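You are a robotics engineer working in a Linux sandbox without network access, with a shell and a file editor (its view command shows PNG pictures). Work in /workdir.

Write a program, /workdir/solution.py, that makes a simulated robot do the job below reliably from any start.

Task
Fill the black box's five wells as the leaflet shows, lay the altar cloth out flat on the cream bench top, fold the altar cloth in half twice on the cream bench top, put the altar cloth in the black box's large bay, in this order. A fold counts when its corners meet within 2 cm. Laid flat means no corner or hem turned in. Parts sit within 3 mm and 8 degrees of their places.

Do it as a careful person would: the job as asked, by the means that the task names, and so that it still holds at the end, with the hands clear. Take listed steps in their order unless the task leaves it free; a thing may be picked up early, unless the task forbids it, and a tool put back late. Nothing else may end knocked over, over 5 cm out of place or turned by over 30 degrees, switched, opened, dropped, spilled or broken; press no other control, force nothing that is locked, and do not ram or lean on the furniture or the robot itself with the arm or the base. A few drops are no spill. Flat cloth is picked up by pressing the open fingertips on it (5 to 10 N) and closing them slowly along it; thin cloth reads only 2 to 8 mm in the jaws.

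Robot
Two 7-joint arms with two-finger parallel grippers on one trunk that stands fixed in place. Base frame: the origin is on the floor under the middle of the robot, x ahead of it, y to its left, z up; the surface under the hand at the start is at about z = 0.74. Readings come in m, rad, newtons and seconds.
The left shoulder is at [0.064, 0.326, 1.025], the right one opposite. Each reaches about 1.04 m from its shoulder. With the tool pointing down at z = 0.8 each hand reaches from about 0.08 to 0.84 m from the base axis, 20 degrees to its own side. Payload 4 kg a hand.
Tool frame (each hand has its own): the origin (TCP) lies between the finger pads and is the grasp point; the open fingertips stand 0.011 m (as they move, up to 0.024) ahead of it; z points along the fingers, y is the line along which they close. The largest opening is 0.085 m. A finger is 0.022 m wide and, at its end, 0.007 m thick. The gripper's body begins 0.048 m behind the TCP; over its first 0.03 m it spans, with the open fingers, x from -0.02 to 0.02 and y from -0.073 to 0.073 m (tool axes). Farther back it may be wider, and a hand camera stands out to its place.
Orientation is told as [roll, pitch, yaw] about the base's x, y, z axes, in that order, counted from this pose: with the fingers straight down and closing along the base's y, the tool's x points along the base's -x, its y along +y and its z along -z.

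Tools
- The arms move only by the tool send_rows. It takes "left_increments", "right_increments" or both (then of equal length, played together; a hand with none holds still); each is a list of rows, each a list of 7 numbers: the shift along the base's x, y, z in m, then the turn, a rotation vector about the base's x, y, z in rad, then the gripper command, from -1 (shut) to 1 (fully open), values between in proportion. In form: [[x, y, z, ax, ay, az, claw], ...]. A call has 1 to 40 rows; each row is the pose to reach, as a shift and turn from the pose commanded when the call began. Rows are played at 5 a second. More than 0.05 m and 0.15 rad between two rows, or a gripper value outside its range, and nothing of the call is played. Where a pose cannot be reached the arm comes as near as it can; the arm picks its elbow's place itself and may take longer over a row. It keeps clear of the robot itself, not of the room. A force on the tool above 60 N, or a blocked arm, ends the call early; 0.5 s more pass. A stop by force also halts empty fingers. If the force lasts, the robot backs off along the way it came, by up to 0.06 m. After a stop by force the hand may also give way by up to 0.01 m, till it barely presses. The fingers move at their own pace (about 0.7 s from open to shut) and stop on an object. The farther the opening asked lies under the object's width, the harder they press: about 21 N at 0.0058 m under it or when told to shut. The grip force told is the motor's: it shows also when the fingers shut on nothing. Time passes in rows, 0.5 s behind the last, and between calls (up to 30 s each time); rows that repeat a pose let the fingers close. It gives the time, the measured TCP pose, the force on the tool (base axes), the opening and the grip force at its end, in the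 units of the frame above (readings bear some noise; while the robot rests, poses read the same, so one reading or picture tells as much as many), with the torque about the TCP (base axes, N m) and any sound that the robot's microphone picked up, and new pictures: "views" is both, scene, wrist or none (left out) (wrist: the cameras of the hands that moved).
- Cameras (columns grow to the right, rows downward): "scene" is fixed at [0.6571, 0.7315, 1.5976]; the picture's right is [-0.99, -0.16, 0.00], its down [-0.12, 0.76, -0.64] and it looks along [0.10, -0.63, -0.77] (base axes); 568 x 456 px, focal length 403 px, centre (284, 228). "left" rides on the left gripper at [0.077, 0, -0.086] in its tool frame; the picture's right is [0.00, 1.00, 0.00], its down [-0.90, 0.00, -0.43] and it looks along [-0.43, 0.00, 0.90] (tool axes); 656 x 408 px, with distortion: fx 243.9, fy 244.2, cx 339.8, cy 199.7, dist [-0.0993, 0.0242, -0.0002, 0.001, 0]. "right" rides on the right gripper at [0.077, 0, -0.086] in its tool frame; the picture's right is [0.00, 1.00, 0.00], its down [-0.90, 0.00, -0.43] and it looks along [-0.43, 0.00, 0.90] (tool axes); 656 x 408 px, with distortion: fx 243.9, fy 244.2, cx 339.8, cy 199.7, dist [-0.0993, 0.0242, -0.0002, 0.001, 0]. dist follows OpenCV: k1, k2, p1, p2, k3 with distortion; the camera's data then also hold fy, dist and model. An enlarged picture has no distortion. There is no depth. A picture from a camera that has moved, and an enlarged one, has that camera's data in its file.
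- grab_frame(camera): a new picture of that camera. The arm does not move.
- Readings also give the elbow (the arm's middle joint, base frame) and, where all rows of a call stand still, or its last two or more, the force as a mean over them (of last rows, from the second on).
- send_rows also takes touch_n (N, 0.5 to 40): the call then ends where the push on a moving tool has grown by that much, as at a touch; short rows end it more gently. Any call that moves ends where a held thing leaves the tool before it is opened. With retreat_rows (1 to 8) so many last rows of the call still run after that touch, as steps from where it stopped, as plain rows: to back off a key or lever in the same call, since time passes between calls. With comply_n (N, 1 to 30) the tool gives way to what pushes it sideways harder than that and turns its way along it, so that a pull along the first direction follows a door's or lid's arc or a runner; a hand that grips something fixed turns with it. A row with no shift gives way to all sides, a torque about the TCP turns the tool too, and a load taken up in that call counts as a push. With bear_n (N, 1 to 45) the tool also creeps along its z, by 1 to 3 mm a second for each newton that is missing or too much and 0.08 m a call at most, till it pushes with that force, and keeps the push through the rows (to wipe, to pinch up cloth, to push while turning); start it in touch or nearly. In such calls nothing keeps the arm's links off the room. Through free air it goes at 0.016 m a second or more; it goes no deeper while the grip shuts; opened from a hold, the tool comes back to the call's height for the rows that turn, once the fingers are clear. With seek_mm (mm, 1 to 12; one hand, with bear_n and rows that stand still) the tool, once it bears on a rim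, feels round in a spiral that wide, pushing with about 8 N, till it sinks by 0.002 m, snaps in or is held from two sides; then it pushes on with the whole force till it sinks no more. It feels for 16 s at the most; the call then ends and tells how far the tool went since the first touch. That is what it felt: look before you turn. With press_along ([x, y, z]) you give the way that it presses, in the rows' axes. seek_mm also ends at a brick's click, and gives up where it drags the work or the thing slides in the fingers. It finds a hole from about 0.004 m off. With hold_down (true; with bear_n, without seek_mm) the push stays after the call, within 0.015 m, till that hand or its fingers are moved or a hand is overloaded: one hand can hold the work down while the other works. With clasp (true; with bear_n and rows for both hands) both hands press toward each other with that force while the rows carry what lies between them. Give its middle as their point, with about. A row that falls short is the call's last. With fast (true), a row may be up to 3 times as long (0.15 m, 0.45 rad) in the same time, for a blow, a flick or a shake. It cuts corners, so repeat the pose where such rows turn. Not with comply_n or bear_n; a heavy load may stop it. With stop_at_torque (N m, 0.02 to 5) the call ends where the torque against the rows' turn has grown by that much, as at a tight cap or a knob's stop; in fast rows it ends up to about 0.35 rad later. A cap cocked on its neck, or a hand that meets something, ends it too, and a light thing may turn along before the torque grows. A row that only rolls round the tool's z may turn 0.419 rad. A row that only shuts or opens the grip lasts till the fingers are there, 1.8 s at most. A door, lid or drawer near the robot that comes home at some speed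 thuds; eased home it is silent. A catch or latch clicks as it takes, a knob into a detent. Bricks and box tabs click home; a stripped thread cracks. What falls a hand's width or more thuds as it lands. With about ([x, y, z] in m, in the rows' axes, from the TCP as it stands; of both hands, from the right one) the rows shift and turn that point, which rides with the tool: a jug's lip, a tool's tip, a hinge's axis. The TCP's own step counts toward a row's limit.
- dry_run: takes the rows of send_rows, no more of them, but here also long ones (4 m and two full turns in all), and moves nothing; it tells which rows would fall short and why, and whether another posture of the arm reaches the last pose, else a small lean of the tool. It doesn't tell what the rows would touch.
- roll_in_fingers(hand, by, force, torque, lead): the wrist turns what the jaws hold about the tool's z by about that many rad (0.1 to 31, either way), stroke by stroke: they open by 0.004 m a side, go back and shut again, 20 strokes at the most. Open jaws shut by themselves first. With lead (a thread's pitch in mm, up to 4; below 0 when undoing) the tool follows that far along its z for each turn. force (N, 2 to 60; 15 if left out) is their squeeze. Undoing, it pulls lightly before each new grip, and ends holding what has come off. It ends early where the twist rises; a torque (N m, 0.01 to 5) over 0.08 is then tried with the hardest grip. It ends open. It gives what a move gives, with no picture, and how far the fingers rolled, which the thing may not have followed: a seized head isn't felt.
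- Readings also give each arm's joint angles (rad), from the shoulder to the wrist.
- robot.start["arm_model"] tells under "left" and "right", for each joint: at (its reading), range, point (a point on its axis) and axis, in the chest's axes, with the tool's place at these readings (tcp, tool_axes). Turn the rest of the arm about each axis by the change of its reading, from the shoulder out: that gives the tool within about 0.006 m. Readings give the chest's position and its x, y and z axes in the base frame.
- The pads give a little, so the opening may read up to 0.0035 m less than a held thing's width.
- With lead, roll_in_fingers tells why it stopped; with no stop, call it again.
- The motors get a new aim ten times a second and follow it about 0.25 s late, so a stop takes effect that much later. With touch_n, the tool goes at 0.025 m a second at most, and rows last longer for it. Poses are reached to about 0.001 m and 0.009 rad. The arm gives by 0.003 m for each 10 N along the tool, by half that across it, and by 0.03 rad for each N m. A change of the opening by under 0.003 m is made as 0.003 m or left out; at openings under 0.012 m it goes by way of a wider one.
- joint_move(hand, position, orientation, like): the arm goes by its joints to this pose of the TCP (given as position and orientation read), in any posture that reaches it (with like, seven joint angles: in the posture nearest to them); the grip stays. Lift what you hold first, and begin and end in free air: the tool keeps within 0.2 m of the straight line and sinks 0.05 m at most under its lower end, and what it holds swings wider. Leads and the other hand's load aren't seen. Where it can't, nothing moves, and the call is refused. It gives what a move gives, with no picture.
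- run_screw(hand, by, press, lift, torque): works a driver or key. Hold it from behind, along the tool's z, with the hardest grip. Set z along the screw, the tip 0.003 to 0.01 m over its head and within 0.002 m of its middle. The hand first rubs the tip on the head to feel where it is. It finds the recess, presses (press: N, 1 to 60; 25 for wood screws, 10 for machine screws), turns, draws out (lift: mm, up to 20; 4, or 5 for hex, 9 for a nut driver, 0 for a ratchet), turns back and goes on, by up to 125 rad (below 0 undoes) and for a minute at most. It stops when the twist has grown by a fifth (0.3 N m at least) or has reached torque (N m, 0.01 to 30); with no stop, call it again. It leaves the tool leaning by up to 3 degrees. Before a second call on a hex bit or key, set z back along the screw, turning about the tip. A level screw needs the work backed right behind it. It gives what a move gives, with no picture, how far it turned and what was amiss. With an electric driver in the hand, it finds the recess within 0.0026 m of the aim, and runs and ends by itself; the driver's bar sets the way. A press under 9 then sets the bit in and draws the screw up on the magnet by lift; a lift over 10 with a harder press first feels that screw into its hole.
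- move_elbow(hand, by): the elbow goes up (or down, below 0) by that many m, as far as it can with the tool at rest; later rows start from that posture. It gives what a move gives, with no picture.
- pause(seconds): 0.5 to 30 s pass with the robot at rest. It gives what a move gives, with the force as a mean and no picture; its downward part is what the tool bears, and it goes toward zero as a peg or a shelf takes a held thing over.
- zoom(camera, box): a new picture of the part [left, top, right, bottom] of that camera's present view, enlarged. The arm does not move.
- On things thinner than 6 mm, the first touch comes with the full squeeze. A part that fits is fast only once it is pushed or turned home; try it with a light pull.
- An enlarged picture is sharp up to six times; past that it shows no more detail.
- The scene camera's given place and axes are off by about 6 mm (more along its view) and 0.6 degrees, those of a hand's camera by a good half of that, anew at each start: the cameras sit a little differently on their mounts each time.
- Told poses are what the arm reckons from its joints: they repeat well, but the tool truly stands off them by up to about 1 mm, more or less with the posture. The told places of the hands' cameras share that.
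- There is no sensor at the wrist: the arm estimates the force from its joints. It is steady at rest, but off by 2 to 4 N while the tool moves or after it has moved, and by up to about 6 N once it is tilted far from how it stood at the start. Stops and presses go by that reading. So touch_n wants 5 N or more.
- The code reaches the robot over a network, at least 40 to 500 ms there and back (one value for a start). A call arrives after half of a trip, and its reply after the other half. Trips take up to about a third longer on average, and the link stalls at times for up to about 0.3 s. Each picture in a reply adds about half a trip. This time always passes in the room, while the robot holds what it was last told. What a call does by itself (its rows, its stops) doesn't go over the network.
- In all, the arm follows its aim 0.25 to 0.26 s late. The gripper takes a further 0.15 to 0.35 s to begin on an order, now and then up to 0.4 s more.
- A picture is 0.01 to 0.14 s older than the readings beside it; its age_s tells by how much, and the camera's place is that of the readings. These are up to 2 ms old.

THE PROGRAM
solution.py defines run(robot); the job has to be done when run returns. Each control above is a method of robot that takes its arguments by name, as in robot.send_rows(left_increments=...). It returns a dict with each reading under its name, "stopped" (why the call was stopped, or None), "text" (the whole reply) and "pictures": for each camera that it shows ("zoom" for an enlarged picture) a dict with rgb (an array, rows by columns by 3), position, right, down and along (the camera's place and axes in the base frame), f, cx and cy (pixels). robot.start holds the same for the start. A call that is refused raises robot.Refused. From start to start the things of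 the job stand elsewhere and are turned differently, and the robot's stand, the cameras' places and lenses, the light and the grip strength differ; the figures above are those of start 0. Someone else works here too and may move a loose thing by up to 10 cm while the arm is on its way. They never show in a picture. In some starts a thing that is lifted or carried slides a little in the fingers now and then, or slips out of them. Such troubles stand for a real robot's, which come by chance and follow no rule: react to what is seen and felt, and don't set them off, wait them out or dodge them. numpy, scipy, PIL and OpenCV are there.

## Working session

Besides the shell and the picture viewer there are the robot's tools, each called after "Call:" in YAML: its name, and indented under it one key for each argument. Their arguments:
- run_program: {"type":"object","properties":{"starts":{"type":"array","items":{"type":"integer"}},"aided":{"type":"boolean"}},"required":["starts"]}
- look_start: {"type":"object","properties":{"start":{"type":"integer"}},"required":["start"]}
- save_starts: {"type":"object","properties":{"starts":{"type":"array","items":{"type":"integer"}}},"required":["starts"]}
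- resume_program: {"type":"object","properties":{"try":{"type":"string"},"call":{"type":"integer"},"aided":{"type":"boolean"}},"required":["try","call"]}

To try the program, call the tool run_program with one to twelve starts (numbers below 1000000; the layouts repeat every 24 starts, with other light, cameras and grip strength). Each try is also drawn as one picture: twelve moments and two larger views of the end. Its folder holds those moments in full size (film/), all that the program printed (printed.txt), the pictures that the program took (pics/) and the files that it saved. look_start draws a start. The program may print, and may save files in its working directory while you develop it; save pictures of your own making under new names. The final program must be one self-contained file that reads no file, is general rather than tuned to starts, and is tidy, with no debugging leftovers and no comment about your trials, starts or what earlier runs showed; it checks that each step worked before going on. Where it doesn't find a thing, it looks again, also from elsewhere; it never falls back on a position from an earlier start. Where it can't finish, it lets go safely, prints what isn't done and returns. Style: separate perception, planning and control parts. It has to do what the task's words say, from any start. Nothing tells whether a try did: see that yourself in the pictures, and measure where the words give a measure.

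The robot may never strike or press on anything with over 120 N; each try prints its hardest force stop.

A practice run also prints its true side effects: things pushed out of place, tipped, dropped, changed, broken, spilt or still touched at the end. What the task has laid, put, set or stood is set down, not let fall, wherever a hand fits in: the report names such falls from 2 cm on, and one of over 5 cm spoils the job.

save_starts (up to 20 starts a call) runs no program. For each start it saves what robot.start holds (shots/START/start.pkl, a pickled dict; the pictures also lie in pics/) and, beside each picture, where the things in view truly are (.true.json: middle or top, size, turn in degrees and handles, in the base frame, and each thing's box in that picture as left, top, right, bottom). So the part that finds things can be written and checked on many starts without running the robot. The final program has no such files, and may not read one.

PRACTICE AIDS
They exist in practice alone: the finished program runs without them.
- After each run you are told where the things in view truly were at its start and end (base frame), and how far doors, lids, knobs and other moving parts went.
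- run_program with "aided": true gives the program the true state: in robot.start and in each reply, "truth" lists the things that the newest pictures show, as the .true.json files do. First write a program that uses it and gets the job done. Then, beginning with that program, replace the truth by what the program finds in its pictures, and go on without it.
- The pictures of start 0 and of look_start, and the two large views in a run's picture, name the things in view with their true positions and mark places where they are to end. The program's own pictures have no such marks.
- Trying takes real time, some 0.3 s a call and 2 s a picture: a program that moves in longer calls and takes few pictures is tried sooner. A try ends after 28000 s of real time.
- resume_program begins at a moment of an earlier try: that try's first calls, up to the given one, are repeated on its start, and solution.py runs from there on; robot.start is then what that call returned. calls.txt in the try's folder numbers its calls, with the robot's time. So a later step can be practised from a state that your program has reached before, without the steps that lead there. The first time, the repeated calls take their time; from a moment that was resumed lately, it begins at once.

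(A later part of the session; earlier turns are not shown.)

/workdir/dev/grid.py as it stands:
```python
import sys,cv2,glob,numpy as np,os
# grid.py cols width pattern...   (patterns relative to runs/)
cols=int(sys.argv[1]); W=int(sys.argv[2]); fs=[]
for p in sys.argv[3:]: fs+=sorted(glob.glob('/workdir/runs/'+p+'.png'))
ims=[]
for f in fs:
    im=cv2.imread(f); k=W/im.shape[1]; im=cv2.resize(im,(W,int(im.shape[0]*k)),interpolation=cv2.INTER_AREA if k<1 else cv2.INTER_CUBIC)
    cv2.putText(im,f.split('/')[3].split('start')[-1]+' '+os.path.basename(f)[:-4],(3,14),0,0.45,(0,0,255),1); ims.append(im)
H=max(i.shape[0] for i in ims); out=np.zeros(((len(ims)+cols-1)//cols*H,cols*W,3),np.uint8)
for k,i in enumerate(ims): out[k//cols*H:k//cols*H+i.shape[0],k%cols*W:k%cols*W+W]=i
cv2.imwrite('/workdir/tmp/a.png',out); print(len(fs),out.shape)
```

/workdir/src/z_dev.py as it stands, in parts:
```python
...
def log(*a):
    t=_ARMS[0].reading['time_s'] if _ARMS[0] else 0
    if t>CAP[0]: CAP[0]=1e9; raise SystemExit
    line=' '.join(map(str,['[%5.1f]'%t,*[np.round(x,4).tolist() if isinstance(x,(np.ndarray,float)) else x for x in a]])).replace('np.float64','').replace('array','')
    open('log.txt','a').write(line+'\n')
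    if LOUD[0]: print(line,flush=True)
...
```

Call:
run_program:
  starts: [1,3,4,6,7,9,11,14,17,18,20,22]
  aided: true

```text
start 1: the program ran to its end; ended at 460 s after 203 calls; force stops 0; side effects: none; picture: runs/099_start1/film.png
truly, at the start (base frame, m): altar kit box middle [0.777, -0.287, 0.757], turned -93.0 degrees; votive candle middle [0.584, -0.336, 0.769], turned -88.0 degrees; moon oil bottle middle [0.59, -0.274, 0.779], turned -99.0 degrees; rose salt jar middle [0.646, -0.513, 0.771], turned -117.0 degrees; jade point middle [0.601, -0.149, 0.776], turned -100.0 degrees; incense tube middle [0.605, -0.385, 0.772], turned -84.0 degrees; altar cloth middle [0.727, 0.349, 0.761], its own corners [[0.628, 0.423, 0.742], [0.646, 0.276, 0.741], [0.698, 0.228, 0.741], [0.849, 0.38, 0.741]], 33% lying open; cream bench top top [0.9, 0.05, 0.74], turned -180.0 degrees; black box's large bay top [0.778, -0.261, 0.744], turned 177.0 degrees
truly, at the end (base frame, m): altar kit box middle [0.777, -0.287, 0.757], turned -93.0 degrees; votive candle middle [0.851, -0.397, 0.781], turned 2.0 degrees; moon oil bottle middle [0.809, -0.394, 0.791], turned -101.0 degrees; rose salt jar middle [0.769, -0.392, 0.783], turned -117.0 degrees; jade point middle [0.727, -0.389, 0.788], turned -123.0 degrees; incense tube middle [0.689, -0.387, 0.784], turned -83.0 degrees; altar cloth middle [0.728, -0.186, 0.774], its own corners [[0.643, -0.238, 0.741], [0.775, -0.178, 0.759], [0.697, -0.236, 0.745], [0.696, -0.291, 0.751]], 25% lying open; cream bench top top [0.9, 0.05, 0.74], turned -180.0 degrees; black box's large bay top [0.778, -0.261, 0.744], turned 177.0 degrees
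Stopped: the cloth lies out of reach
Not done: lay the cloth flat; fold it once; fold it again; put it in the bay

start 3: the program ran to its end; ended at 346 s after 178 calls; force stops 0; side effects: none; picture: runs/099_start3/film.png
truly, at the start (base frame, m): altar kit box middle [0.769, -0.378, 0.757], turned -93.0 degrees; votive candle middle [0.592, -0.322, 0.769], turned -90.0 degrees; moon oil bottle middle [0.654, -0.118, 0.779], turned -130.0 degrees; rose salt jar middle [0.582, -0.438, 0.771], turned -107.0 degrees; jade point middle [0.616, -0.261, 0.776], turned -88.0 degrees; incense tube middle [0.617, -0.381, 0.772], turned -115.0 degrees; altar cloth middle [0.727, 0.349, 0.761], its own corners [[0.628, 0.423, 0.742], [0.646, 0.276, 0.741], [0.698, 0.228, 0.741], [0.849, 0.38, 0.741]], 33% lying open; cream bench top top [0.9, 0.05, 0.74], turned -180.0 degrees; black box's large bay top [0.77, -0.352, 0.744], turned 177.0 degrees
truly, at the end (base frame, m): altar kit box middle [0.769, -0.377, 0.757], turned -93.0 degrees; votive candle middle [0.843, -0.486, 0.781], turned -90.0 degrees; moon oil bottle middle [0.802, -0.484, 0.791], turned -129.0 degrees; rose salt jar middle [0.76, -0.481, 0.783], turned -107.0 degrees; jade point middle [0.719, -0.479, 0.788], turned -63.0 degrees; incense tube middle [0.68, -0.477, 0.784], turned -105.0 degrees; altar cloth middle [0.77, -0.35, 0.747], its own corners [[0.691, -0.418, 0.747], [0.7, -0.423, 0.747], [0.695, -0.411, 0.752], [0.692, -0.417, 0.745]], 27% lying open; cream bench top top [0.9, 0.05, 0.74], turned -180.0 degrees; black box's large bay top [0.77, -0.351, 0.744], turned 177.0 degrees
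The job is done.

start 4: the program ran to its end; ended at 376 s after 191 calls; force stops 0; side effects: none; picture: runs/099_start4/film.png
truly, at the start (base frame, m): altar kit box middle [0.754, -0.323, 0.757], turned -93.0 degrees; votive candle middle [0.581, -0.311, 0.769], turned -86.0 degrees; moon oil bottle middle [0.592, -0.182, 0.779], turned -70.0 degrees; rose salt jar middle [0.673, -0.526, 0.771], turned -83.0 degrees; jade point middle [0.59, -0.255, 0.776], turned -79.0 degrees; incense tube middle [0.59, -0.41, 0.772], turned -97.0 degrees; altar cloth middle [0.727, 0.349, 0.761], its own corners [[0.628, 0.423, 0.742], [0.646, 0.276, 0.741], [0.698, 0.228, 0.741], [0.849, 0.38, 0.741]], 33% lying open; cream bench top top [0.9, 0.05, 0.74], turned -180.0 degrees; black box's large bay top [0.756, -0.297, 0.744], turned 177.0 degrees
truly, at the end (base frame, m): altar kit box middle [0.755, -0.323, 0.757], turned -93.0 degrees; votive candle middle [0.831, -0.432, 0.781], turned -106.0 degrees; moon oil bottle middle [0.788, -0.431, 0.791], turned -70.0 degrees; rose salt jar middle [0.748, -0.428, 0.783], turned -83.0 degrees; jade point middle [0.706, -0.426, 0.788], turned -63.0 degrees; incense tube middle [0.667, -0.424, 0.784], turned -98.0 degrees; altar cloth middle [0.76, -0.306, 0.75], its own corners [[0.678, -0.368, 0.751], [0.678, -0.367, 0.749], [0.68, -0.376, 0.745], [0.693, -0.369, 0.752]], 26% lying open; cream bench top top [0.9, 0.05, 0.74], turned -180.0 degrees; black box's large bay top [0.756, -0.297, 0.744], turned 177.0 degrees
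The job is done.

start 6: the program ran to its end; ended at 341 s after 182 calls; force stops 0; side effects: none; picture: runs/099_start6/film.png
truly, at the start (base frame, m): altar kit box middle [0.712, -0.288, 0.757], turned -88.0 degrees; votive candle middle [0.562, -0.375, 0.769], turned -106.0 degrees; moon oil bottle middle [0.551, -0.239, 0.779], turned -92.0 degrees; rose salt jar middle [0.648, -0.486, 0.771], turned -102.0 degrees; jade point middle [0.563, -0.318, 0.776], turned -70.0 degrees; incense tube middle [0.564, -0.457, 0.772], turned -86.0 degrees; altar cloth middle [0.677, 0.299, 0.761], its own corners [[0.578, 0.373, 0.742], [0.596, 0.226, 0.741], [0.648, 0.178, 0.741], [0.799, 0.33, 0.741]], 33% lying open; cream bench top top [0.85, 0.0, 0.74], turned -180.0 degrees; black box's large bay top [0.711, -0.262, 0.744], turned -178.0 degrees
truly, at the end (base frame, m): altar kit box middle [0.713, -0.289, 0.757], turned -89.0 degrees; votive candle middle [0.796, -0.392, 0.781], turned -122.0 degrees; moon oil bottle middle [0.755, -0.393, 0.791], turned -95.0 degrees; rose salt jar middle [0.714, -0.394, 0.783], turned -103.0 degrees; jade point middle [0.673, -0.395, 0.788], turned -59.0 degrees; incense tube middle [0.634, -0.395, 0.784], turned -87.0 degrees; altar cloth middle [0.714, -0.266, 0.75], its own corners [[0.635, -0.332, 0.752], [0.636, -0.333, 0.75], [0.636, -0.342, 0.745], [0.648, -0.335, 0.753]], 26% lying open; cream bench top top [0.85, 0.0, 0.74], turned -180.0 degrees; black box's large bay top [0.712, -0.263, 0.744], turned -179.0 degrees
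The job is done.

start 7: the program ran to its end; ended at 402 s after 182 calls; force stops 0; side effects: none; picture: runs/099_start7/film.png
truly, at the start (base frame, m): altar kit box middle [0.761, -0.365, 0.757], turned -92.0 degrees; votive candle middle [0.606, -0.236, 0.769], turned -114.0 degrees; moon oil bottle middle [0.603, -0.174, 0.779], turned -65.0 degrees; rose salt jar middle [0.603, -0.451, 0.771], turned -118.0 degrees; jade point middle [0.657, -0.18, 0.776], turned -36.0 degrees; incense tube middle [0.592, -0.319, 0.772], turned -56.0 degrees; altar cloth middle [0.727, 0.349, 0.761], its own corners [[0.628, 0.423, 0.742], [0.646, 0.275, 0.741], [0.698, 0.228, 0.741], [0.849, 0.38, 0.741]], 33% lying open; cream bench top top [0.9, 0.05, 0.74], turned 180.0 degrees; black box's large bay top [0.762, -0.339, 0.744], turned 178.0 degrees
truly, at the end (base frame, m): altar kit box middle [0.763, -0.366, 0.757], turned -91.0 degrees; votive candle middle [0.842, -0.473, 0.781], turned -154.0 degrees; moon oil bottle middle [0.799, -0.471, 0.791], turned -64.0 degrees; rose salt jar middle [0.759, -0.471, 0.783], turned -118.0 degrees; jade point middle [0.718, -0.47, 0.788], turned -60.0 degrees; incense tube middle [0.678, -0.47, 0.784], turned -56.0 degrees; altar cloth middle [0.758, -0.335, 0.747], its own corners [[0.687, -0.413, 0.747], [0.694, -0.413, 0.748], [0.689, -0.402, 0.753], [0.689, -0.411, 0.745]], 26% lying open; cream bench top top [0.9, 0.05, 0.74], turned 180.0 degrees; black box's large bay top [0.763, -0.34, 0.744], turned 179.0 degrees
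The job is done.

start 9: the program ran to its end; ended at 353 s after 181 calls; force stops 0; side effects: none; picture: runs/099_start9/film.png
truly, at the start (base frame, m): altar kit box middle [0.701, -0.363, 0.757], turned -89.0 degrees; votive candle middle [0.539, -0.362, 0.769], turned -97.0 degrees; moon oil bottle middle [0.569, -0.167, 0.779], turned -83.0 degrees; rose salt jar middle [0.67, -0.577, 0.771], turned -113.0 degrees; jade point middle [0.536, -0.31, 0.776], turned -61.0 degrees; incense tube middle [0.542, -0.476, 0.772], turned -73.0 degrees; altar cloth middle [0.677, 0.299, 0.761], its own corners [[0.578, 0.373, 0.742], [0.596, 0.225, 0.741], [0.648, 0.178, 0.741], [0.799, 0.33, 0.741]], 33% lying open; cream bench top top [0.85, 0.0, 0.74], turned 180.0 degrees; black box's large bay top [0.701, -0.337, 0.744], turned -179.0 degrees
truly, at the end (base frame, m): altar kit box middle [0.702, -0.361, 0.757], turned -90.0 degrees; votive candle middle [0.784, -0.466, 0.781], turned -148.0 degrees; moon oil bottle middle [0.742, -0.466, 0.791], turned -83.0 degrees; rose salt jar middle [0.701, -0.466, 0.783], turned -114.0 degrees; jade point middle [0.66, -0.466, 0.788], turned -60.0 degrees; incense tube middle [0.62, -0.466, 0.784], turned -73.0 degrees; altar cloth middle [0.706, -0.339, 0.748], its own corners [[0.628, -0.406, 0.752], [0.635, -0.414, 0.753], [0.63, -0.419, 0.745], [0.648, -0.407, 0.753]], 27% lying open; cream bench top top [0.85, 0.0, 0.74], turned 180.0 degrees; black box's large bay top [0.702, -0.335, 0.744], turned -180.0 degrees
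The job is done.

start 11: the program ran to its end; ended at 338 s after 181 calls; force stops 0; side effects: none; picture: runs/099_start11/film.png
truly, at the start (base frame, m): altar kit box middle [0.762, -0.319, 0.757], turned -83.0 degrees; votive candle middle [0.548, -0.337, 0.769], turned -104.0 degrees; moon oil bottle middle [0.566, -0.14, 0.779], turned -123.0 degrees; rose salt jar middle [0.679, -0.601, 0.771], turned -96.0 degrees; jade point middle [0.598, -0.425, 0.776], turned -93.0 degrees; incense tube middle [0.544, -0.468, 0.772], turned -76.0 degrees; altar cloth middle [0.677, 0.299, 0.761], its own corners [[0.578, 0.373, 0.742], [0.596, 0.225, 0.741], [0.648, 0.178, 0.741], [0.799, 0.33, 0.741]], 33% lying open; cream bench top top [0.85, 0.0, 0.74], turned 180.0 degrees; black box's large bay top [0.76, -0.293, 0.744], turned -173.0 degrees
truly, at the end (base frame, m): altar kit box middle [0.762, -0.316, 0.757], turned -84.0 degrees; votive candle middle [0.854, -0.411, 0.781], turned -95.0 degrees; moon oil bottle middle [0.813, -0.417, 0.791], turned -123.0 degrees; rose salt jar middle [0.772, -0.42, 0.783], turned -95.0 degrees; jade point middle [0.732, -0.425, 0.788], turned -54.0 degrees; incense tube middle [0.693, -0.429, 0.784], turned -76.0 degrees; altar cloth middle [0.763, -0.292, 0.752], its own corners [[0.692, -0.366, 0.751], [0.69, -0.361, 0.75], [0.691, -0.372, 0.745], [0.709, -0.366, 0.752]], 25% lying open; cream bench top top [0.85, 0.0, 0.74], turned 180.0 degrees; black box's large bay top [0.76, -0.291, 0.744], turned -174.0 degrees
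The job is done.

start 14: the program ran to its end; ended at 485 s after 240 calls; force stops 0; side effects: none; picture: runs/099_start14/film.png
truly, at the start (base frame, m): altar kit box middle [0.767, -0.223, 0.757], turned -98.0 degrees; votive candle middle [0.586, -0.327, 0.769], turned -82.0 degrees; moon oil bottle middle [0.587, -0.146, 0.779], turned -82.0 degrees; rose salt jar middle [0.693, -0.415, 0.771], turned -111.0 degrees; jade point middle [0.6, -0.27, 0.776], turned -71.0 degrees; incense tube middle [0.718, -0.508, 0.772], turned -73.0 degrees; altar cloth middle [0.727, 0.349, 0.761], its own corners [[0.628, 0.423, 0.742], [0.646, 0.276, 0.741], [0.698, 0.228, 0.741], [0.849, 0.38, 0.741]], 33% lying open; cream bench top top [0.9, 0.05, 0.74], turned -180.0 degrees; black box's large bay top [0.771, -0.197, 0.744], turned 172.0 degrees
truly, at the end (base frame, m): altar kit box middle [0.768, -0.221, 0.757], turned -98.0 degrees; votive candle middle [0.834, -0.336, 0.781], turned -102.0 degrees; moon oil bottle middle [0.792, -0.33, 0.791], turned -83.0 degrees; rose salt jar middle [0.751, -0.324, 0.783], turned -111.0 degrees; jade point middle [0.711, -0.319, 0.788], turned -67.0 degrees; incense tube middle [0.672, -0.313, 0.784], turned -74.0 degrees; altar cloth middle [0.705, 0.225, 0.745], its own corners [[0.565, 0.374, 0.741], [0.56, 0.086, 0.741], [0.813, 0.067, 0.741], [0.805, 0.357, 0.744]], 87% lying open; cream bench top top [0.9, 0.05, 0.74], turned -180.0 degrees; black box's large bay top [0.772, -0.195, 0.744], turned 172.0 degrees

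start 17: the program ran to its end; ended at 485 s after 221 calls; force stops 0; side effects: ak cloth is still touched; picture: runs/099_start17/film.png
truly, at the start (base frame, m): altar kit box middle [0.752, -0.328, 0.757], turned -90.0 degrees; votive candle middle [0.605, -0.308, 0.769], turned -76.0 degrees; moon oil bottle middle [0.596, -0.243, 0.779], turned -86.0 degrees; rose salt jar middle [0.722, -0.507, 0.771], turned -51.0 degrees; jade point middle [0.658, -0.16, 0.776], turned -95.0 degrees; incense tube middle [0.607, -0.438, 0.772], turned -78.0 degrees; altar cloth middle [0.727, 0.349, 0.761], its own corners [[0.628, 0.423, 0.742], [0.646, 0.275, 0.741], [0.698, 0.228, 0.741], [0.849, 0.38, 0.741]], 33% lying open; cream bench top top [0.9, 0.05, 0.74], turned 180.0 degrees; black box's large bay top [0.752, -0.302, 0.744], turned 180.0 degrees
truly, at the end (base frame, m): altar kit box middle [0.753, -0.327, 0.757], turned -90.0 degrees; votive candle middle [0.835, -0.432, 0.781], turned -103.0 degrees; moon oil bottle middle [0.793, -0.433, 0.791], turned -83.0 degrees; rose salt jar middle [0.751, -0.432, 0.783], turned -51.0 degrees; jade point middle [0.71, -0.433, 0.788], turned -60.0 degrees; incense tube middle [0.672, -0.432, 0.784], turned -78.0 degrees; altar cloth middle [0.677, 0.163, 0.76], its own corners [[0.617, 0.114, 0.758], [0.677, 0.168, 0.741], [0.649, 0.138, 0.741], [0.665, 0.161, 0.773]], 15% lying open; cream bench top top [0.9, 0.05, 0.74], turned 180.0 degrees; black box's large bay top [0.753, -0.301, 0.744], turned 180.0 degrees

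start 18: the program ran to its end; ended at 358 s after 176 calls; force stops 0; side effects: none; picture: runs/099_start18/film.png
truly, at the start (base frame, m): altar kit box middle [0.697, -0.356, 0.757], turned -89.0 degrees; votive candle middle [0.549, -0.37, 0.769], turned -88.0 degrees; moon oil bottle middle [0.559, -0.249, 0.779], turned -94.0 degrees; rose salt jar middle [0.642, -0.544, 0.771], turned -111.0 degrees; jade point middle [0.553, -0.32, 0.776], turned -73.0 degrees; incense tube middle [0.53, -0.446, 0.772], turned -58.0 degrees; altar cloth middle [0.677, 0.299, 0.761], its own corners [[0.578, 0.373, 0.742], [0.596, 0.225, 0.741], [0.648, 0.178, 0.741], [0.799, 0.33, 0.741]], 33% lying open; cream bench top top [0.85, 0.0, 0.74], turned 180.0 degrees; black box's large bay top [0.697, -0.33, 0.744], turned -179.0 degrees
truly, at the end (base frame, m): altar kit box middle [0.698, -0.355, 0.757], turned -89.0 degrees; votive candle middle [0.78, -0.458, 0.781], turned -128.0 degrees; moon oil bottle middle [0.738, -0.459, 0.791], turned -84.0 degrees; rose salt jar middle [0.697, -0.459, 0.783], turned -112.0 degrees; jade point middle [0.656, -0.461, 0.788], turned -119.0 degrees; incense tube middle [0.618, -0.461, 0.784], turned -58.0 degrees; altar cloth middle [0.696, -0.329, 0.749], its own corners [[0.621, -0.4, 0.75], [0.618, -0.391, 0.75], [0.621, -0.411, 0.745], [0.638, -0.402, 0.752]], 26% lying open; cream bench top top [0.85, 0.0, 0.74], turned 180.0 degrees; black box's large bay top [0.697, -0.329, 0.744], turned -179.0 degrees
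The job is done.

start 20: the program ran to its end; ended at 322 s after 170 calls; force stops 0; side effects: none; picture: runs/099_start20/film.png
truly, at the start (base frame, m): altar kit box middle [0.765, -0.293, 0.757], turned -91.0 degrees; votive candle middle [0.615, -0.321, 0.769], turned -114.0 degrees; moon oil bottle middle [0.582, -0.135, 0.779], turned -119.0 degrees; rose salt jar middle [0.604, -0.476, 0.771], turned -101.0 degrees; jade point middle [0.593, -0.264, 0.776], turned -79.0 degrees; incense tube middle [0.589, -0.385, 0.772], turned -108.0 degrees; altar cloth middle [0.727, 0.349, 0.761], its own corners [[0.628, 0.423, 0.742], [0.646, 0.275, 0.741], [0.698, 0.228, 0.741], [0.849, 0.38, 0.741]], 33% lying open; cream bench top top [0.9, 0.05, 0.74], turned 180.0 degrees; black box's large bay top [0.765, -0.267, 0.744], turned 179.0 degrees
truly, at the end (base frame, m): altar kit box middle [0.765, -0.292, 0.757], turned -91.0 degrees; votive candle middle [0.844, -0.398, 0.781], turned -154.0 degrees; moon oil bottle middle [0.802, -0.397, 0.791], turned -120.0 degrees; rose salt jar middle [0.761, -0.396, 0.783], turned -100.0 degrees; jade point middle [0.72, -0.396, 0.788], turned -61.0 degrees; incense tube middle [0.68, -0.395, 0.784], turned -107.0 degrees; altar cloth middle [0.767, -0.265, 0.748], its own corners [[0.694, -0.337, 0.753], [0.694, -0.338, 0.751], [0.691, -0.347, 0.745], [0.714, -0.339, 0.754]], 26% lying open; cream bench top top [0.9, 0.05, 0.74], turned 180.0 degrees; black box's large bay top [0.766, -0.266, 0.744], turned 179.0 degrees
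The job is done.

start 22: the program ran to its end; ended at 482 s after 279 calls; force stops 0; side effects: ak cloth is still touched; picture: runs/099_start22/film.png
truly, at the start (base frame, m): altar kit box middle [0.749, -0.249, 0.757], turned -92.0 degrees; votive candle middle [0.585, -0.2, 0.769], turned -75.0 degrees; moon oil bottle middle [0.6, -0.142, 0.779], turned -109.0 degrees; rose salt jar middle [0.595, -0.387, 0.771], turned -60.0 degrees; jade point middle [0.632, -0.057, 0.776], turned -61.0 degrees; incense tube middle [0.599, -0.322, 0.772], turned -101.0 degrees; altar cloth middle [0.727, 0.449, 0.761], its own corners [[0.628, 0.523, 0.742], [0.646, 0.375, 0.741], [0.698, 0.328, 0.741], [0.849, 0.48, 0.741]], 33% lying open; cream bench top top [0.9, 0.15, 0.74], turned 180.0 degrees; black box's large bay top [0.75, -0.223, 0.744], turned 178.0 degrees
truly, at the end (base frame, m): altar kit box middle [0.75, -0.254, 0.757], turned -92.0 degrees; votive candle middle [0.828, -0.362, 0.781], turned -84.0 degrees; moon oil bottle middle [0.785, -0.361, 0.791], turned -109.0 degrees; rose salt jar middle [0.744, -0.359, 0.783], turned -60.0 degrees; jade point middle [0.703, -0.358, 0.788], turned -62.0 degrees; incense tube middle [0.665, -0.356, 0.784], turned -102.0 degrees; altar cloth middle [0.602, 0.077, 0.745], its own corners [[0.507, 0.075, 0.763], [0.505, 0.081, 0.766], [0.502, 0.076, 0.769], [0.506, 0.09, 0.767]], 27% lying open; cream bench top top [0.9, 0.15, 0.74], turned 180.0 degrees; black box's large bay top [0.751, -0.228, 0.744], turned 178.0 degrees
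```

```bash
cd /workdir; cat > dev/k.sh <<'E'
#!/bin/bash
# key lines of each run
for d in /workdir/runs/$1_start*; do echo "== $(basename $d)"; grep -E "\] (left open|AGAIN|lifted|end|stop|BERTH|beyond|neat)" $d/log.txt | cut -c1-${2:-150}; done
E
chmod +x dev/k.sh; dev/k.sh 099 135
```

```text
== 099_start1
[253.4] lifted True open 0.56 top 0.897 (654 223 157) (662 -88 152) (827 -88 1) (821 222 1) 311 389 229 224 380 310
[280.7] left open 0.52 top 0.757 (832 222 4) (815 -91 10) (827 -88 1) (825 220 1) 314 310 8 15 311 308
[285.0] neat? [0.3186, 0.1547, 0.3148, 0.1578] 0.006 gaps [0.0095, 0.0085, 0.0, 0.0] [[0.6728, 0.2274], [0.671, -0.0911], [0.8256, -0.0
[285.0] beyond [0.0062, 0.0082]
[341.6] lifted True open 0.32 top 0.887 (669 121 147) (834 104 10) (835 114 1) (664 118 144) 215 221 7 13 217 223
[355.2] left open 0.26 top 0.763 (827 107 7) (830 112 8) (829 121 1) (818 108 13) 6 15 11 11 14 21
[358.7] neat? [0.1586, 0.161, 0.1537, 0.1633] 0.0075 gaps [0.016, 0.0145] [[0.8315, 0.1187], [0.6739, 0.1371], [0.6633, -0.0236], [0.81
[358.7] beyond [0.003]
[401.5] lifted True open 0.13 top 1.012 (814 -220 265) (812 -223 271) (815 -229 272) (820 -223 262) 7 11 7 7 12 13
[419.8] left open 0.27 top 0.766 (699 -318 15) (694 -324 15) (691 -334 5) (711 -319 19) 8 20 13 14 18 29
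[422.3] neat? [0.1636, 0.1727, 0.1636, 0.1727] 0.0216 gaps [0.0264, 0.0255] [[0.6871, -0.3347], [0.8494, -0.355], [0.8708, -0.1837], [0
[422.3] AGAIN after 3
[447.7] stop stopped in row 17 (right hand): the held thing left the tool; the commanded pose is now the measured one []
[459.6] end open 0.25 top 0.83 (643 -238 1) (775 -178 19) (697 -236 5) (696 -291 11) 146 54 76 98 138 55
== 099_start11
[209.5] lifted True open 0.57 top 0.896 (604 174 156) (613 -138 150) (776 -137 1) (772 173 1) 312 388 229 221 380 310
[226.2] left open 0.52 top 0.755 (782 173 4) (765 -140 11) (776 -137 1) (776 171 1) 314 310 7 15 311 308
[229.8] neat? [0.3185, 0.157, 0.3152, 0.1569] 0.0059 gaps [0.0095, 0.0095, 0.0, 0.0] [[0.622, 0.1799], [0.6184, -0.1386], [0.7753, -0.1
[229.8] beyond [0.0063, 0.0072]
[262.3] lifted True open 0.31 top 0.892 (615 97 152) (776 82 11) (776 93 1) (611 91 148) 215 221 8 15 215 221
[275.0] left open 0.27 top 0.775 (782 94 6) (782 85 4) (779 94 1) (767 94 8) 9 6 15 10 18 14
[278.4] neat? [0.1573, 0.1585, 0.1616, 0.1563] 0.006 gaps [0.014, 0.013] [[0.7802, 0.0941], [0.6229, 0.0951], [0.622, -0.0634], [0.7836
[278.4] beyond [0.0034]
[316.0] lifted True open 0.12 top 1.012 (790 -249 272) (786 -243 267) (791 -250 269) (802 -253 265) 9 3 14 9 19 12
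[332.4] left open 0.25 top 0.78 (692 -366 11) (690 -361 10) (691 -372 5) (709 -366 12) 5 9 17 12 20 20
[334.4] neat? [0.1636, 0.162, 0.1636, 0.162] 0.0132 gaps [0.0064, 0.0166] [[0.6872, -0.3718], [0.8503, -0.3591], [0.8377, -0.1976], [0.
[337.9] end open 0.25 top 0.78 (692 -366 11) (690 -361 10) (691 -372 5) (709 -366 12) 5 9 17 12 20 20
== 099_start14
[179.6] stop stopped in row 17 (left hand): the held thing left the tool; the commanded pose is now the measured one []
[360.1] stop stopped in row 9 (right hand): the held thing left the tool; the commanded pose is now the measured one []
== 099_start17
[140.3] stop stopped in row 2 (right hand): it sank and bears again, or is held from two sides; the commanded pose is now the measured 
[259.1] lifted True open 0.54 top 0.894 (660 212 154) (661 -100 153) (821 -100 1) (825 215 1) 312 383 225 221 386 315
[285.7] left open 0.51 top 0.76 (837 216 4) (833 -95 11) (824 -98 1) (833 216 1) 311 314 5 14 311 314
[289.6] neat? [0.3174, 0.1521, 0.3145, 0.1576] 0.0044 gaps [0.0, 0.0, 0.0, 0.0] [[0.6802, 0.2174], [0.6833, -0.1], [0.8354, -0.099], [0
[289.6] beyond [0.0092, 0.0092]
[309.7] beyond False
[309.7] AGAIN after 2
[462.7] stop stopped in row 17 (right hand): the held thing left the tool; the commanded pose is now the measured one []
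== 099_start18
[222.7] lifted True open 0.58 top 0.889 (607 183 149) (607 -131 147) (773 -134 1) (777 176 1) 314 387 226 221 380 310
[240.6] left open 0.52 top 0.758 (779 175 7) (760 -138 11) (774 -134 1) (777 175 1) 314 309 6 18 314 309
[244.3] neat? [0.3151, 0.1546, 0.3178, 0.1582] 0.008 gaps [0.013, 0.0105, 0.0, 0.0] [[0.6203, 0.1851], [0.6195, -0.13], [0.7738, -0.140
[244.3] beyond [0.0058, 0.0036]
[277.1] lifted True open 0.3 top 0.892 (613 102 148) (776 88 11) (773 101 1) (607 99 147) 213 217 7 17 217 221
[290.4] left open 0.26 top 0.776 (780 101 4) (782 92 5) (777 103 1) (767 105 8) 9 5 14 13 20 12
[294.8] neat? [0.1568, 0.1574, 0.1596, 0.1575] 0.0076 gaps [0.012, 0.0115] [[0.7796, 0.1067], [0.6229, 0.1011], [0.6234, -0.0563], [0.7
[294.8] beyond [0.0052]
[334.7] lifted True open 0.12 top 1.008 (729 -287 268) (725 -282 264) (731 -291 267) (741 -294 264) 8 5 14 11 20 11
[351.6] left open 0.26 top 0.777 (621 -400 10) (618 -391 10) (621 -411 5) (638 -402 12) 9 12 17 21 23 20
[353.6] neat? [0.1631, 0.1645, 0.1631, 0.1645] 0.0078 gaps [0.0103, 0.0092] [[0.616, -0.4089], [0.7791, -0.4054], [0.7755, -0.2409], [0
[357.6] end open 0.26 top 0.777 (621 -400 10) (618 -391 10) (621 -411 5) (638 -402 12) 9 12 17 21 23 20
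== 099_start20
[192.7] lifted True open 0.57 top 0.898 (652 216 158) (661 -84 152) (824 -85 1) (817 226 1) 300 381 228 222 378 311
[209.4] left open 0.51 top 0.755 (824 225 10) (818 -83 11) (825 -85 1) (821 224 1) 308 310 10 12 307 309
[213.4] neat? [0.3187, 0.1554, 0.3123, 0.1581] 0.006 gaps [0.006, 0.0065, 0.0, 0.0] [[0.6661, 0.2305], [0.6707, -0.0882], [0.826, -0.08
[213.4] beyond [0.001, 0.0053]
[246.8] lifted True open 0.32 top 0.892 (667 148 150) (825 136 11) (829 142 1) (662 145 146) 211 220 7 12 212 221
[258.8] left open 0.27 top 0.773 (834 141 8) (830 137 6) (832 141 1) (815 145 11) 6 7 20 7 18 20
[262.0] neat? [0.158, 0.1561, 0.1589, 0.1589] 0.0053 gaps [0.0135, 0.013] [[0.8325, 0.147], [0.6744, 0.1475], [0.6691, -0.0086], [0.828
[262.0] beyond [0.0059]
[300.2] lifted True open 0.12 top 1.01 (799 -225 270) (800 -224 264) (801 -228 267) (814 -233 262) 6 5 19 5 17 15
[316.1] left open 0.26 top 0.764 (694 -337 13) (694 -338 11) (691 -347 5) (714 -339 14) 2 13 20 11 20 26
[318.5] neat? [0.1675, 0.1641, 0.1675, 0.1641] 0.0087 gaps [0.0086, 0.0082] [[0.6897, -0.3484], [0.8568, -0.336], [0.8447, -0.1724], [0
[322.0] end open 0.26 top 0.764 (694 -337 13) (694 -338 11) (691 -347 5) (714 -339 14) 2 13 20 11 20 26
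== 099_start22
[258.8] beyond False
[258.8] AGAIN after 1
[337.7] stop stopped in row 17 (left hand): the held thing left the tool; the commanded pose is now the measured one []
[381.8] lifted True open 0.57 top 0.892 (824 235 1) (660 236 149) (660 -77 152) (826 -82 1) 221 383 317 313 388 224
[399.9] left open 0.51 top 0.756 (827 233 1) (829 229 16) (834 -81 4) (833 -82 1) 16 314 315 310 311 3
[403.3] neat? [0.3202, 0.1573, 0.3178, 0.1575] 0.0066 gaps [0.0, 0.0, 0.0, 0.0] [[0.6765, 0.2366], [0.6761, -0.0837], [0.8334, -0.0821]
[403.3] beyond [0.0075, 0.0077]
[434.6] lifted True open 0.3 top 0.891 (830 8 1) (825 4 16) (672 1 151) (644 10 143) 16 218 234 204 221 30
[446.4] left open 0.27 top 0.762 (832 9 1) (830 3 10) (834 5 12) (821 0 14) 11 12 19 5 10 14
[450.3] neat? [0.1614, 0.1577, 0.1575, 0.1623] 0.005 gaps [0.013, 0.01] [[0.8366, -0.003], [0.8302, 0.1583], [0.6725, 0.1581], [0.6744,
[450.3] beyond [0.0082]
== 099_start3
[214.3] lifted True open 0.57 top 0.892 (655 219 152) (658 -91 151) (822 -97 1) (824 213 1) 310 388 227 222 377 310
[232.1] left open 0.53 top 0.751 (825 216 7) (829 -93 11) (828 -98 1) (823 212 1) 309 314 7 11 305 310
[235.9] neat? [0.3177, 0.1561, 0.3157, 0.1563] 0.0027 gaps [0.0025, 0.0, 0.0, 0.0] [[0.6661, 0.2163], [0.6766, -0.1013], [0.8327, -0.09
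[235.9] beyond [0.0085, 0.0027]
[267.9] lifted True open 0.3 top 0.896 (833 -6 7) (693 -6 156) (667 -15 150) (830 -5 1) 204 219 7 28 207 221
[280.3] left open 0.27 top 0.765 (837 -6 3) (846 1 2) (837 -2 8) (833 -4 1) 11 6 5 11 14 8
[284.3] neat? [0.1576, 0.1566, 0.1586, 0.167] 0.0061 gaps [0.0093, 0.0081] [[0.8513, -0.0013], [0.8272, 0.1545], [0.6713, 0.1394], [0.6
[284.3] beyond [0.018]
[323.5] lifted True open 0.1 top 1.007 (803 -308 263) (810 -316 267) (805 -306 262) (804 -307 258) 11 3 5 12 14 4
[340.2] left open 0.27 top 0.763 (691 -418 7) (700 -423 7) (695 -411 12) (692 -417 5) 10 9 2 14 10 10
[342.2] neat? [0.1655, 0.1633, 0.1655, 0.1633] 0.0094 gaps [0.0054, 0.0101] [[0.6904, -0.4236], [0.8558, -0.4299], [0.862, -0.2667], [0
[346.0] end open 0.27 top 0.763 (691 -418 7) (700 -423 7) (695 -411 12) (692 -417 5) 10 9 2 14 10 10
== 099_start4
[232.9] lifted True open 0.56 top 0.892 (657 231 152) (660 -81 152) (825 -79 1) (825 230 1) 312 384 226 224 383 309
[251.1] left open 0.52 top 0.754 (839 227 4) (818 -85 11) (826 -79 1) (833 226 1) 313 306 7 14 312 305
[254.4] neat? [0.3179, 0.1551, 0.3156, 0.1569] 0.006 gaps [0.006, 0.006, 0.0, 0.0] [[0.6796, 0.2374], [0.673, -0.0805], [0.8279, -0.088
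[254.4] beyond [0.0052, 0.0108]
[269.5] stop stopped in row 3 (left hand): the held thing left the tool; the commanded pose is now the measured one []
[293.9] lifted True open 0.3 top 0.894 (663 151 150) (827 141 10) (825 148 1) (658 147 147) 216 220 7 12 218 222
[306.9] left open 0.28 top 0.775 (836 149 8) (833 145 5) (828 149 1) (824 146 8) 6 11 12 8 10 9
[310.3] neat? [0.1591, 0.1567, 0.1632, 0.1526] 0.0057 gaps [0.002, 0.0132] [[0.8354, 0.1483], [0.6763, 0.1486], [0.6773, -0.0081], [0.8
[310.3] beyond [0.0049]
[352.2] lifted True open 0.12 top 1.013 (796 -266 273) (795 -265 269) (800 -270 267) (805 -270 266) 4 8 12 7 12 5
[369.2] left open 0.26 top 0.771 (678 -368 11) (678 -367 9) (680 -376 5) (693 -369 12) 2 10 15 10 15 16
[371.3] neat? [0.1606, 0.1646, 0.1606, 0.1646] 0.0096 gaps [0.0081, 0.0137] [[0.6765, -0.3753], [0.8367, -0.3863], [0.848, -0.2221], [0
[375.7] end open 0.26 top 0.771 (678 -368 11) (678 -367 9) (680 -376 5) (693 -369 12) 2 10 15 10 15 16
== 099_start6
[208.5] lifted True open 0.55 top 0.894 (603 195 154) (606 -104 150) (771 -110 1) (770 203 1) 299 380 227 222 379 313
[225.5] left open 0.49 top 0.755 (776 205 10) (762 -104 11) (770 -107 1) (773 206 1) 309 312 10 13 310 313
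[229.3] neat? [0.3177, 0.1532, 0.3118, 0.1581] 0.0055 gaps [0.007, 0.008, 0.0, 0.0] [[0.6195, 0.214], [0.6169, -0.1036], [0.77, -0.1079
[229.3] beyond [-0.0007, 0.0063]
[262.5] lifted True open 0.31 top 0.893 (620 129 152) (775 117 11) (778 125 1) (614 126 148) 210 219 8 13 212 220
[274.8] left open 0.27 top 0.773 (781 124 8) (779 121 5) (779 126 1) (770 128 8) 5 8 12 6 12 12
[279.1] neat? [0.1549, 0.1585, 0.1575, 0.156] 0.0084 gaps [0.0, 0.007] [[0.7787, 0.1275], [0.6238, 0.1293], [0.6217, -0.0292], [0.7793,
[279.1] beyond [0.0029]
[318.4] lifted True open 0.12 top 1.012 (746 -224 272) (746 -223 268) (747 -227 270) (756 -229 269) 4 4 12 5 12 9
[335.3] left open 0.26 top 0.768 (635 -332 12) (636 -333 10) (636 -342 5) (648 -335 13) 2 12 13 10 13 16
[337.3] neat? [0.1589, 0.179, 0.1589, 0.179] 0.0152 gaps [0.0192, 0.0187] [[0.6326, -0.3539], [0.7915, -0.3563], [0.7942, -0.1774], [0.
[340.9] end open 0.26 top 0.768 (635 -332 12) (636 -333 10) (636 -342 5) (648 -335 13) 2 12 13 10 13 16
== 099_start7
[146.1] stop stopped in row 2 (right hand): it sank and bears again, or is held from two sides; the commanded pose is now the measured 
[254.1] lifted True open 0.57 top 0.896 (650 222 156) (661 -82 154) (825 -86 1) (819 226 1) 304 387 229 224 378 312
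[274.9] left open 0.53 top 0.75 (828 230 4) (832 -79 10) (829 -86 1) (823 226 1) 309 316 7 12 305 312
[279.3] neat? [0.316, 0.1563, 0.3124, 0.1563] 0.0037 gaps [0.0, 0.0, 0.0, 0.0] [[0.6687, 0.2283], [0.677, -0.0876], [0.8333, -0.0854], 
[279.3] beyond [0.0066, 0.0061]
[314.9] lifted True open 0.32 top 0.889 (830 -6 4) (667 -6 148) (659 -5 146) (827 -1 1) 217 222 7 8 217 222
[328.8] left open 0.28 top 0.759 (831 -6 3) (834 -3 3) (826 -3 13) (827 -1 1) 4 12 7 13 8 12
[332.3] neat? [0.1561, 0.1557, 0.1567, 0.1639] 0.0047 gaps [0.0095, 0.009] [[0.8379, -0.0058], [0.829, 0.15], [0.6733, 0.148], [0.674, 
[332.3] beyond [0.011]
[375.9] lifted True open 0.1 top 1.01 (794 -299 269) (796 -301 270) (793 -294 266) (797 -299 262) 3 6 8 9 8 8
[394.1] left open 0.26 top 0.761 (687 -413 7) (694 -413 8) (689 -402 13) (689 -411 5) 7 13 3 13 6 12
[396.4] neat? [0.1632, 0.1609, 0.1632, 0.1609] 0.0077 gaps [0.01, 0.0065] [[0.6803, -0.4156], [0.8435, -0.4115], [0.8394, -0.2507], [0.
[401.6] end open 0.26 top 0.761 (687 -413 7) (694 -413 8) (689 -402 13) (689 -411 5) 7 13 3 13 6 12
== 099_start9
[220.6] lifted True open 0.57 top 0.896 (601 159 156) (608 -136 152) (771 -138 1) (765 173 1) 295 376 226 222 378 311
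[237.7] left open 0.51 top 0.752 (777 173 3) (769 -135 11) (771 -138 1) (771 171 1) 308 311 7 11 306 309
[241.4] neat? [0.3202, 0.1556, 0.3099, 0.1566] 0.0052 gaps [0.0035, 0.0045, 0.0, 0.0] [[0.6226, 0.1811], [0.6173, -0.1391], [0.7729, -0
[241.4] beyond [0.0015, 0.0096]
[274.7] lifted True open 0.31 top 0.896 (616 87 156) (776 79 11) (781 80 1) (614 84 151) 216 226 6 11 214 225
[287.8] left open 0.27 top 0.76 (791 78 5) (782 80 6) (784 80 1) (774 80 10) 9 8 18 5 9 13
[291.5] neat? [0.1604, 0.1558, 0.153, 0.1563] 0.0033 gaps [0.0115, 0.0105] [[0.7906, 0.0799], [0.6306, 0.0913], [0.6208, -0.0642], [0.7
[291.5] beyond [0.0114]
[330.5] lifted True open 0.12 top 1.012 (737 -296 272) (743 -300 267) (741 -300 267) (748 -300 264) 9 8 14 2 6 8
[347.3] left open 0.27 top 0.765 (628 -406 12) (635 -414 13) (630 -419 5) (648 -407 13) 11 15 20 11 15 23
[349.3] neat? [0.167, 0.1651, 0.167, 0.1651] 0.0109 gaps [0.011, 0.0078] [[0.6248, -0.4172], [0.7917, -0.4135], [0.7881, -0.2484], [0.6
[353.2] end open 0.27 top 0.765 (628 -406 12) (635 -414 13) (630 -419 5) (648 -407 13) 11 15 20 11 15 23
```

```bash
cd /workdir; cat dev/z.py; for s in 3 17; do grep -E "wipe|fit|carry|survey" runs/099_start$s/log.txt | awk -F']' '{t=substr($1,2)+0; if (t>232 && t<312) print}' | cut -c1-170; echo; done; ls runs/099_start3/pics/*.png | tail -22 | xargs -n1 basename | tr '\n' ' '
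```

```text
import sys,glob,os,cv2,numpy as np
# z.py cols width RUN:first:count ...   zooms of cloth (index from the first purple one)
cols=int(sys.argv[1]); W=int(sys.argv[2]); ims=[]
for spec in sys.argv[3:]:
    run,a,n=spec.split(':'); L=[]
    for f in sorted(glob.glob(f'/workdir/runs/{run}/pics/*_zoom.png')):
        im=cv2.imread(f); h=cv2.cvtColor(im,cv2.COLOR_BGR2HSV)
        if ((h[...,0]>120)&(h[...,0]<152)&(h[...,1]>70)).mean()>0.06: L.append((f,im))
    a=int(a); L=L[a:] 
    for f,im in L[:int(n)]:
        k=W/im.shape[1]; im=cv2.resize(im,(W,int(im.shape[0]*k)),interpolation=cv2.INTER_AREA)
        cv2.putText(im,run.split('start')[-1]+' '+os.path.basename(f)[:3],(3,14),0,0.5,(0,0,255),1); ims.append(im)
H=max(i.shape[0] for i in ims); out=np.zeros(((len(ims)+cols-1)//cols*H,cols*W,3),np.uint8)
for k,i in enumerate(ims): out[k//cols*H:k//cols*H+i.shape[0],k%cols*W:k%cols*W+W]=i
cv2.imwrite('/workdir/tmp/a.png',out); print(len(ims),out.shape)
[235.9] survey open 0.53 top 0.751 (825 216 7) (829 -93 11) (828 -98 1) (823 212 1) 309 314 7 11 305 310
[235.9] carry second_fold None [[0.1275, 0.2124], [0.1362, -0.1052], [0.2923, -0.1024], [0.2837, 0.2131]]
[235.9] wipe {'left': ([0.747, 0.058], [0.671, 0.058])}
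[249.2] wiped open 0.51 top 0.748 (835 -6 7) (526 -24 8) (525 -25 -7) (831 -4 1) 310 311 7 15 306 307
[252.9] survey open 0.51 top 0.747 (833 -6 7) (525 -24 7) (524 -25 -7) (830 -5 1) 309 310 7 14 306 307
[252.9] fit [0.6716, 0.0623, 0.0668] [0.0008, 0.002, 0.0027]
[252.9] carry second_fold ['left'] [[0.2867, 0.147], [-0.0304, 0.1257], [-0.0214, -0.0301], [0.2935, -0.0091]]
[284.3] survey open 0.27 top 0.765 (837 -6 3) (846 1 2) (837 -2 8) (833 -4 1) 11 6 5 11 14 8
[288.3] carry stow None [[0.3115, -0.0062], [0.2882, 0.1497], [0.1322, 0.1355], [0.1452, -0.0226]]
[288.3] wipe {'left': ([0.755, 0.066], [0.609, 0.068])}
[302.8] wiped open 0.28 top 0.763 (505 82 -4) (503 71 -5) (508 79 5) (509 83 -5) 11 10 4 14 13 11
[307.4] survey open 0.28 top 0.763 (504 83 -7) (503 72 -7) (506 80 3) (508 83 -8) 11 11 4 13 12 12
[307.4] fit [0.6112, 0.0693, -0.08] [0.0009, 0.0023, 0.0036]
[307.4] carry stow ['right'] [[-0.0439, 0.073], [0.062, -0.0437], [0.1839, 0.0548], [0.0852, 0.179]]

[238.7] wiped open 0.99 top 0.747 (518 209 -14) (524 -100 -16) (828 -98 1) (828 217 1) 309 437 310 304 440 315
[241.6] survey open 0.98 top 0.747 (519 208 -18) (525 -100 -20) (826 -98 1) (826 216 1) 308 434 308 302 437 314
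[241.6] fit [0.6704, 0.0557, -0.0173] [0.0007, 0.0013, 0.0021]
[241.6] carry first_fold ['left', 'right'] [[-0.0301, -0.1046], [0.2856, -0.0947], [0.2874, 0.2175], [-0.0246, 0.2085]]
[289.6] survey open 0.51 top 0.76 (837 216 4) (833 -95 11) (824 -98 1) (833 216 1) 311 314 5 14 311 314
[289.6] carry second_fold None [[0.1391, 0.2184], [0.1427, -0.099], [0.2948, -0.0977], [0.2966, 0.2168]]
[289.6] wipe {'left': ([0.758, 0.063], [0.672, 0.059])}
[304.8] wiped open 0.48 top 0.762 (569 173 3) (829 114 10) (832 105 1) (572 170 1) 267 272 5 13 263 268
[309.7] survey open 0.48 top 0.765 (566 172 4) (828 114 11) (830 105 1) (568 169 1) 268 272 5 14 266 270
[309.7] fit [0.6691, 0.0572, -0.1574] [0.0037, 0.0114, 0.0272]

149_right.png 152_left.png 153_right.png 159_right.png 160_zoom.png 168_right.png 169_zoom.png 173_left.png 176_left.png 178_left.png 183_right.png 184_zoom.png 186_right.png 194_right.png 195_zoom.png 199_right.png 202_right.png 203_right.png 205_right.png 210_right.png 211_zoom.png 212_right.png 
```

```bash
cd /workdir; ls runs/099_start17/pics/*.png | xargs -n1 basename | tr '\n' ' ' | cut -c400-; python3 dev/grid.py 3 440 '099_start3/pics/17[368]*' '099_start3/pics/184*' '099_start3/pics/211*'; cp tmp/a.png tmp/b.png;  python3 dev/z.py 5 300 099_start17:4:10 099_start1:-4:5  099_start11:-4:5
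```

```text
38_zoom.png 146_right.png 147_zoom.png 155_right.png 156_zoom.png 160_left.png 161_right.png 164_left.png 165_right.png 168_left.png 169_right.png 175_right.png 176_zoom.png 184_right.png 185_zoom.png 187_right.png 189_zoom.png 196_right.png 197_zoom.png 205_right.png 206_zoom.png 214_right.png 215_zoom.png 223_right.png 226_right.png 229_right.png 230_zoom.png 238_left.png 240_left.png 244_right.png 245_zoom.png 254_right.png 255_zoom.png 257_right.png 258_zoom.png 
5 (552, 1320, 3)
18 (752, 1500, 3)
```

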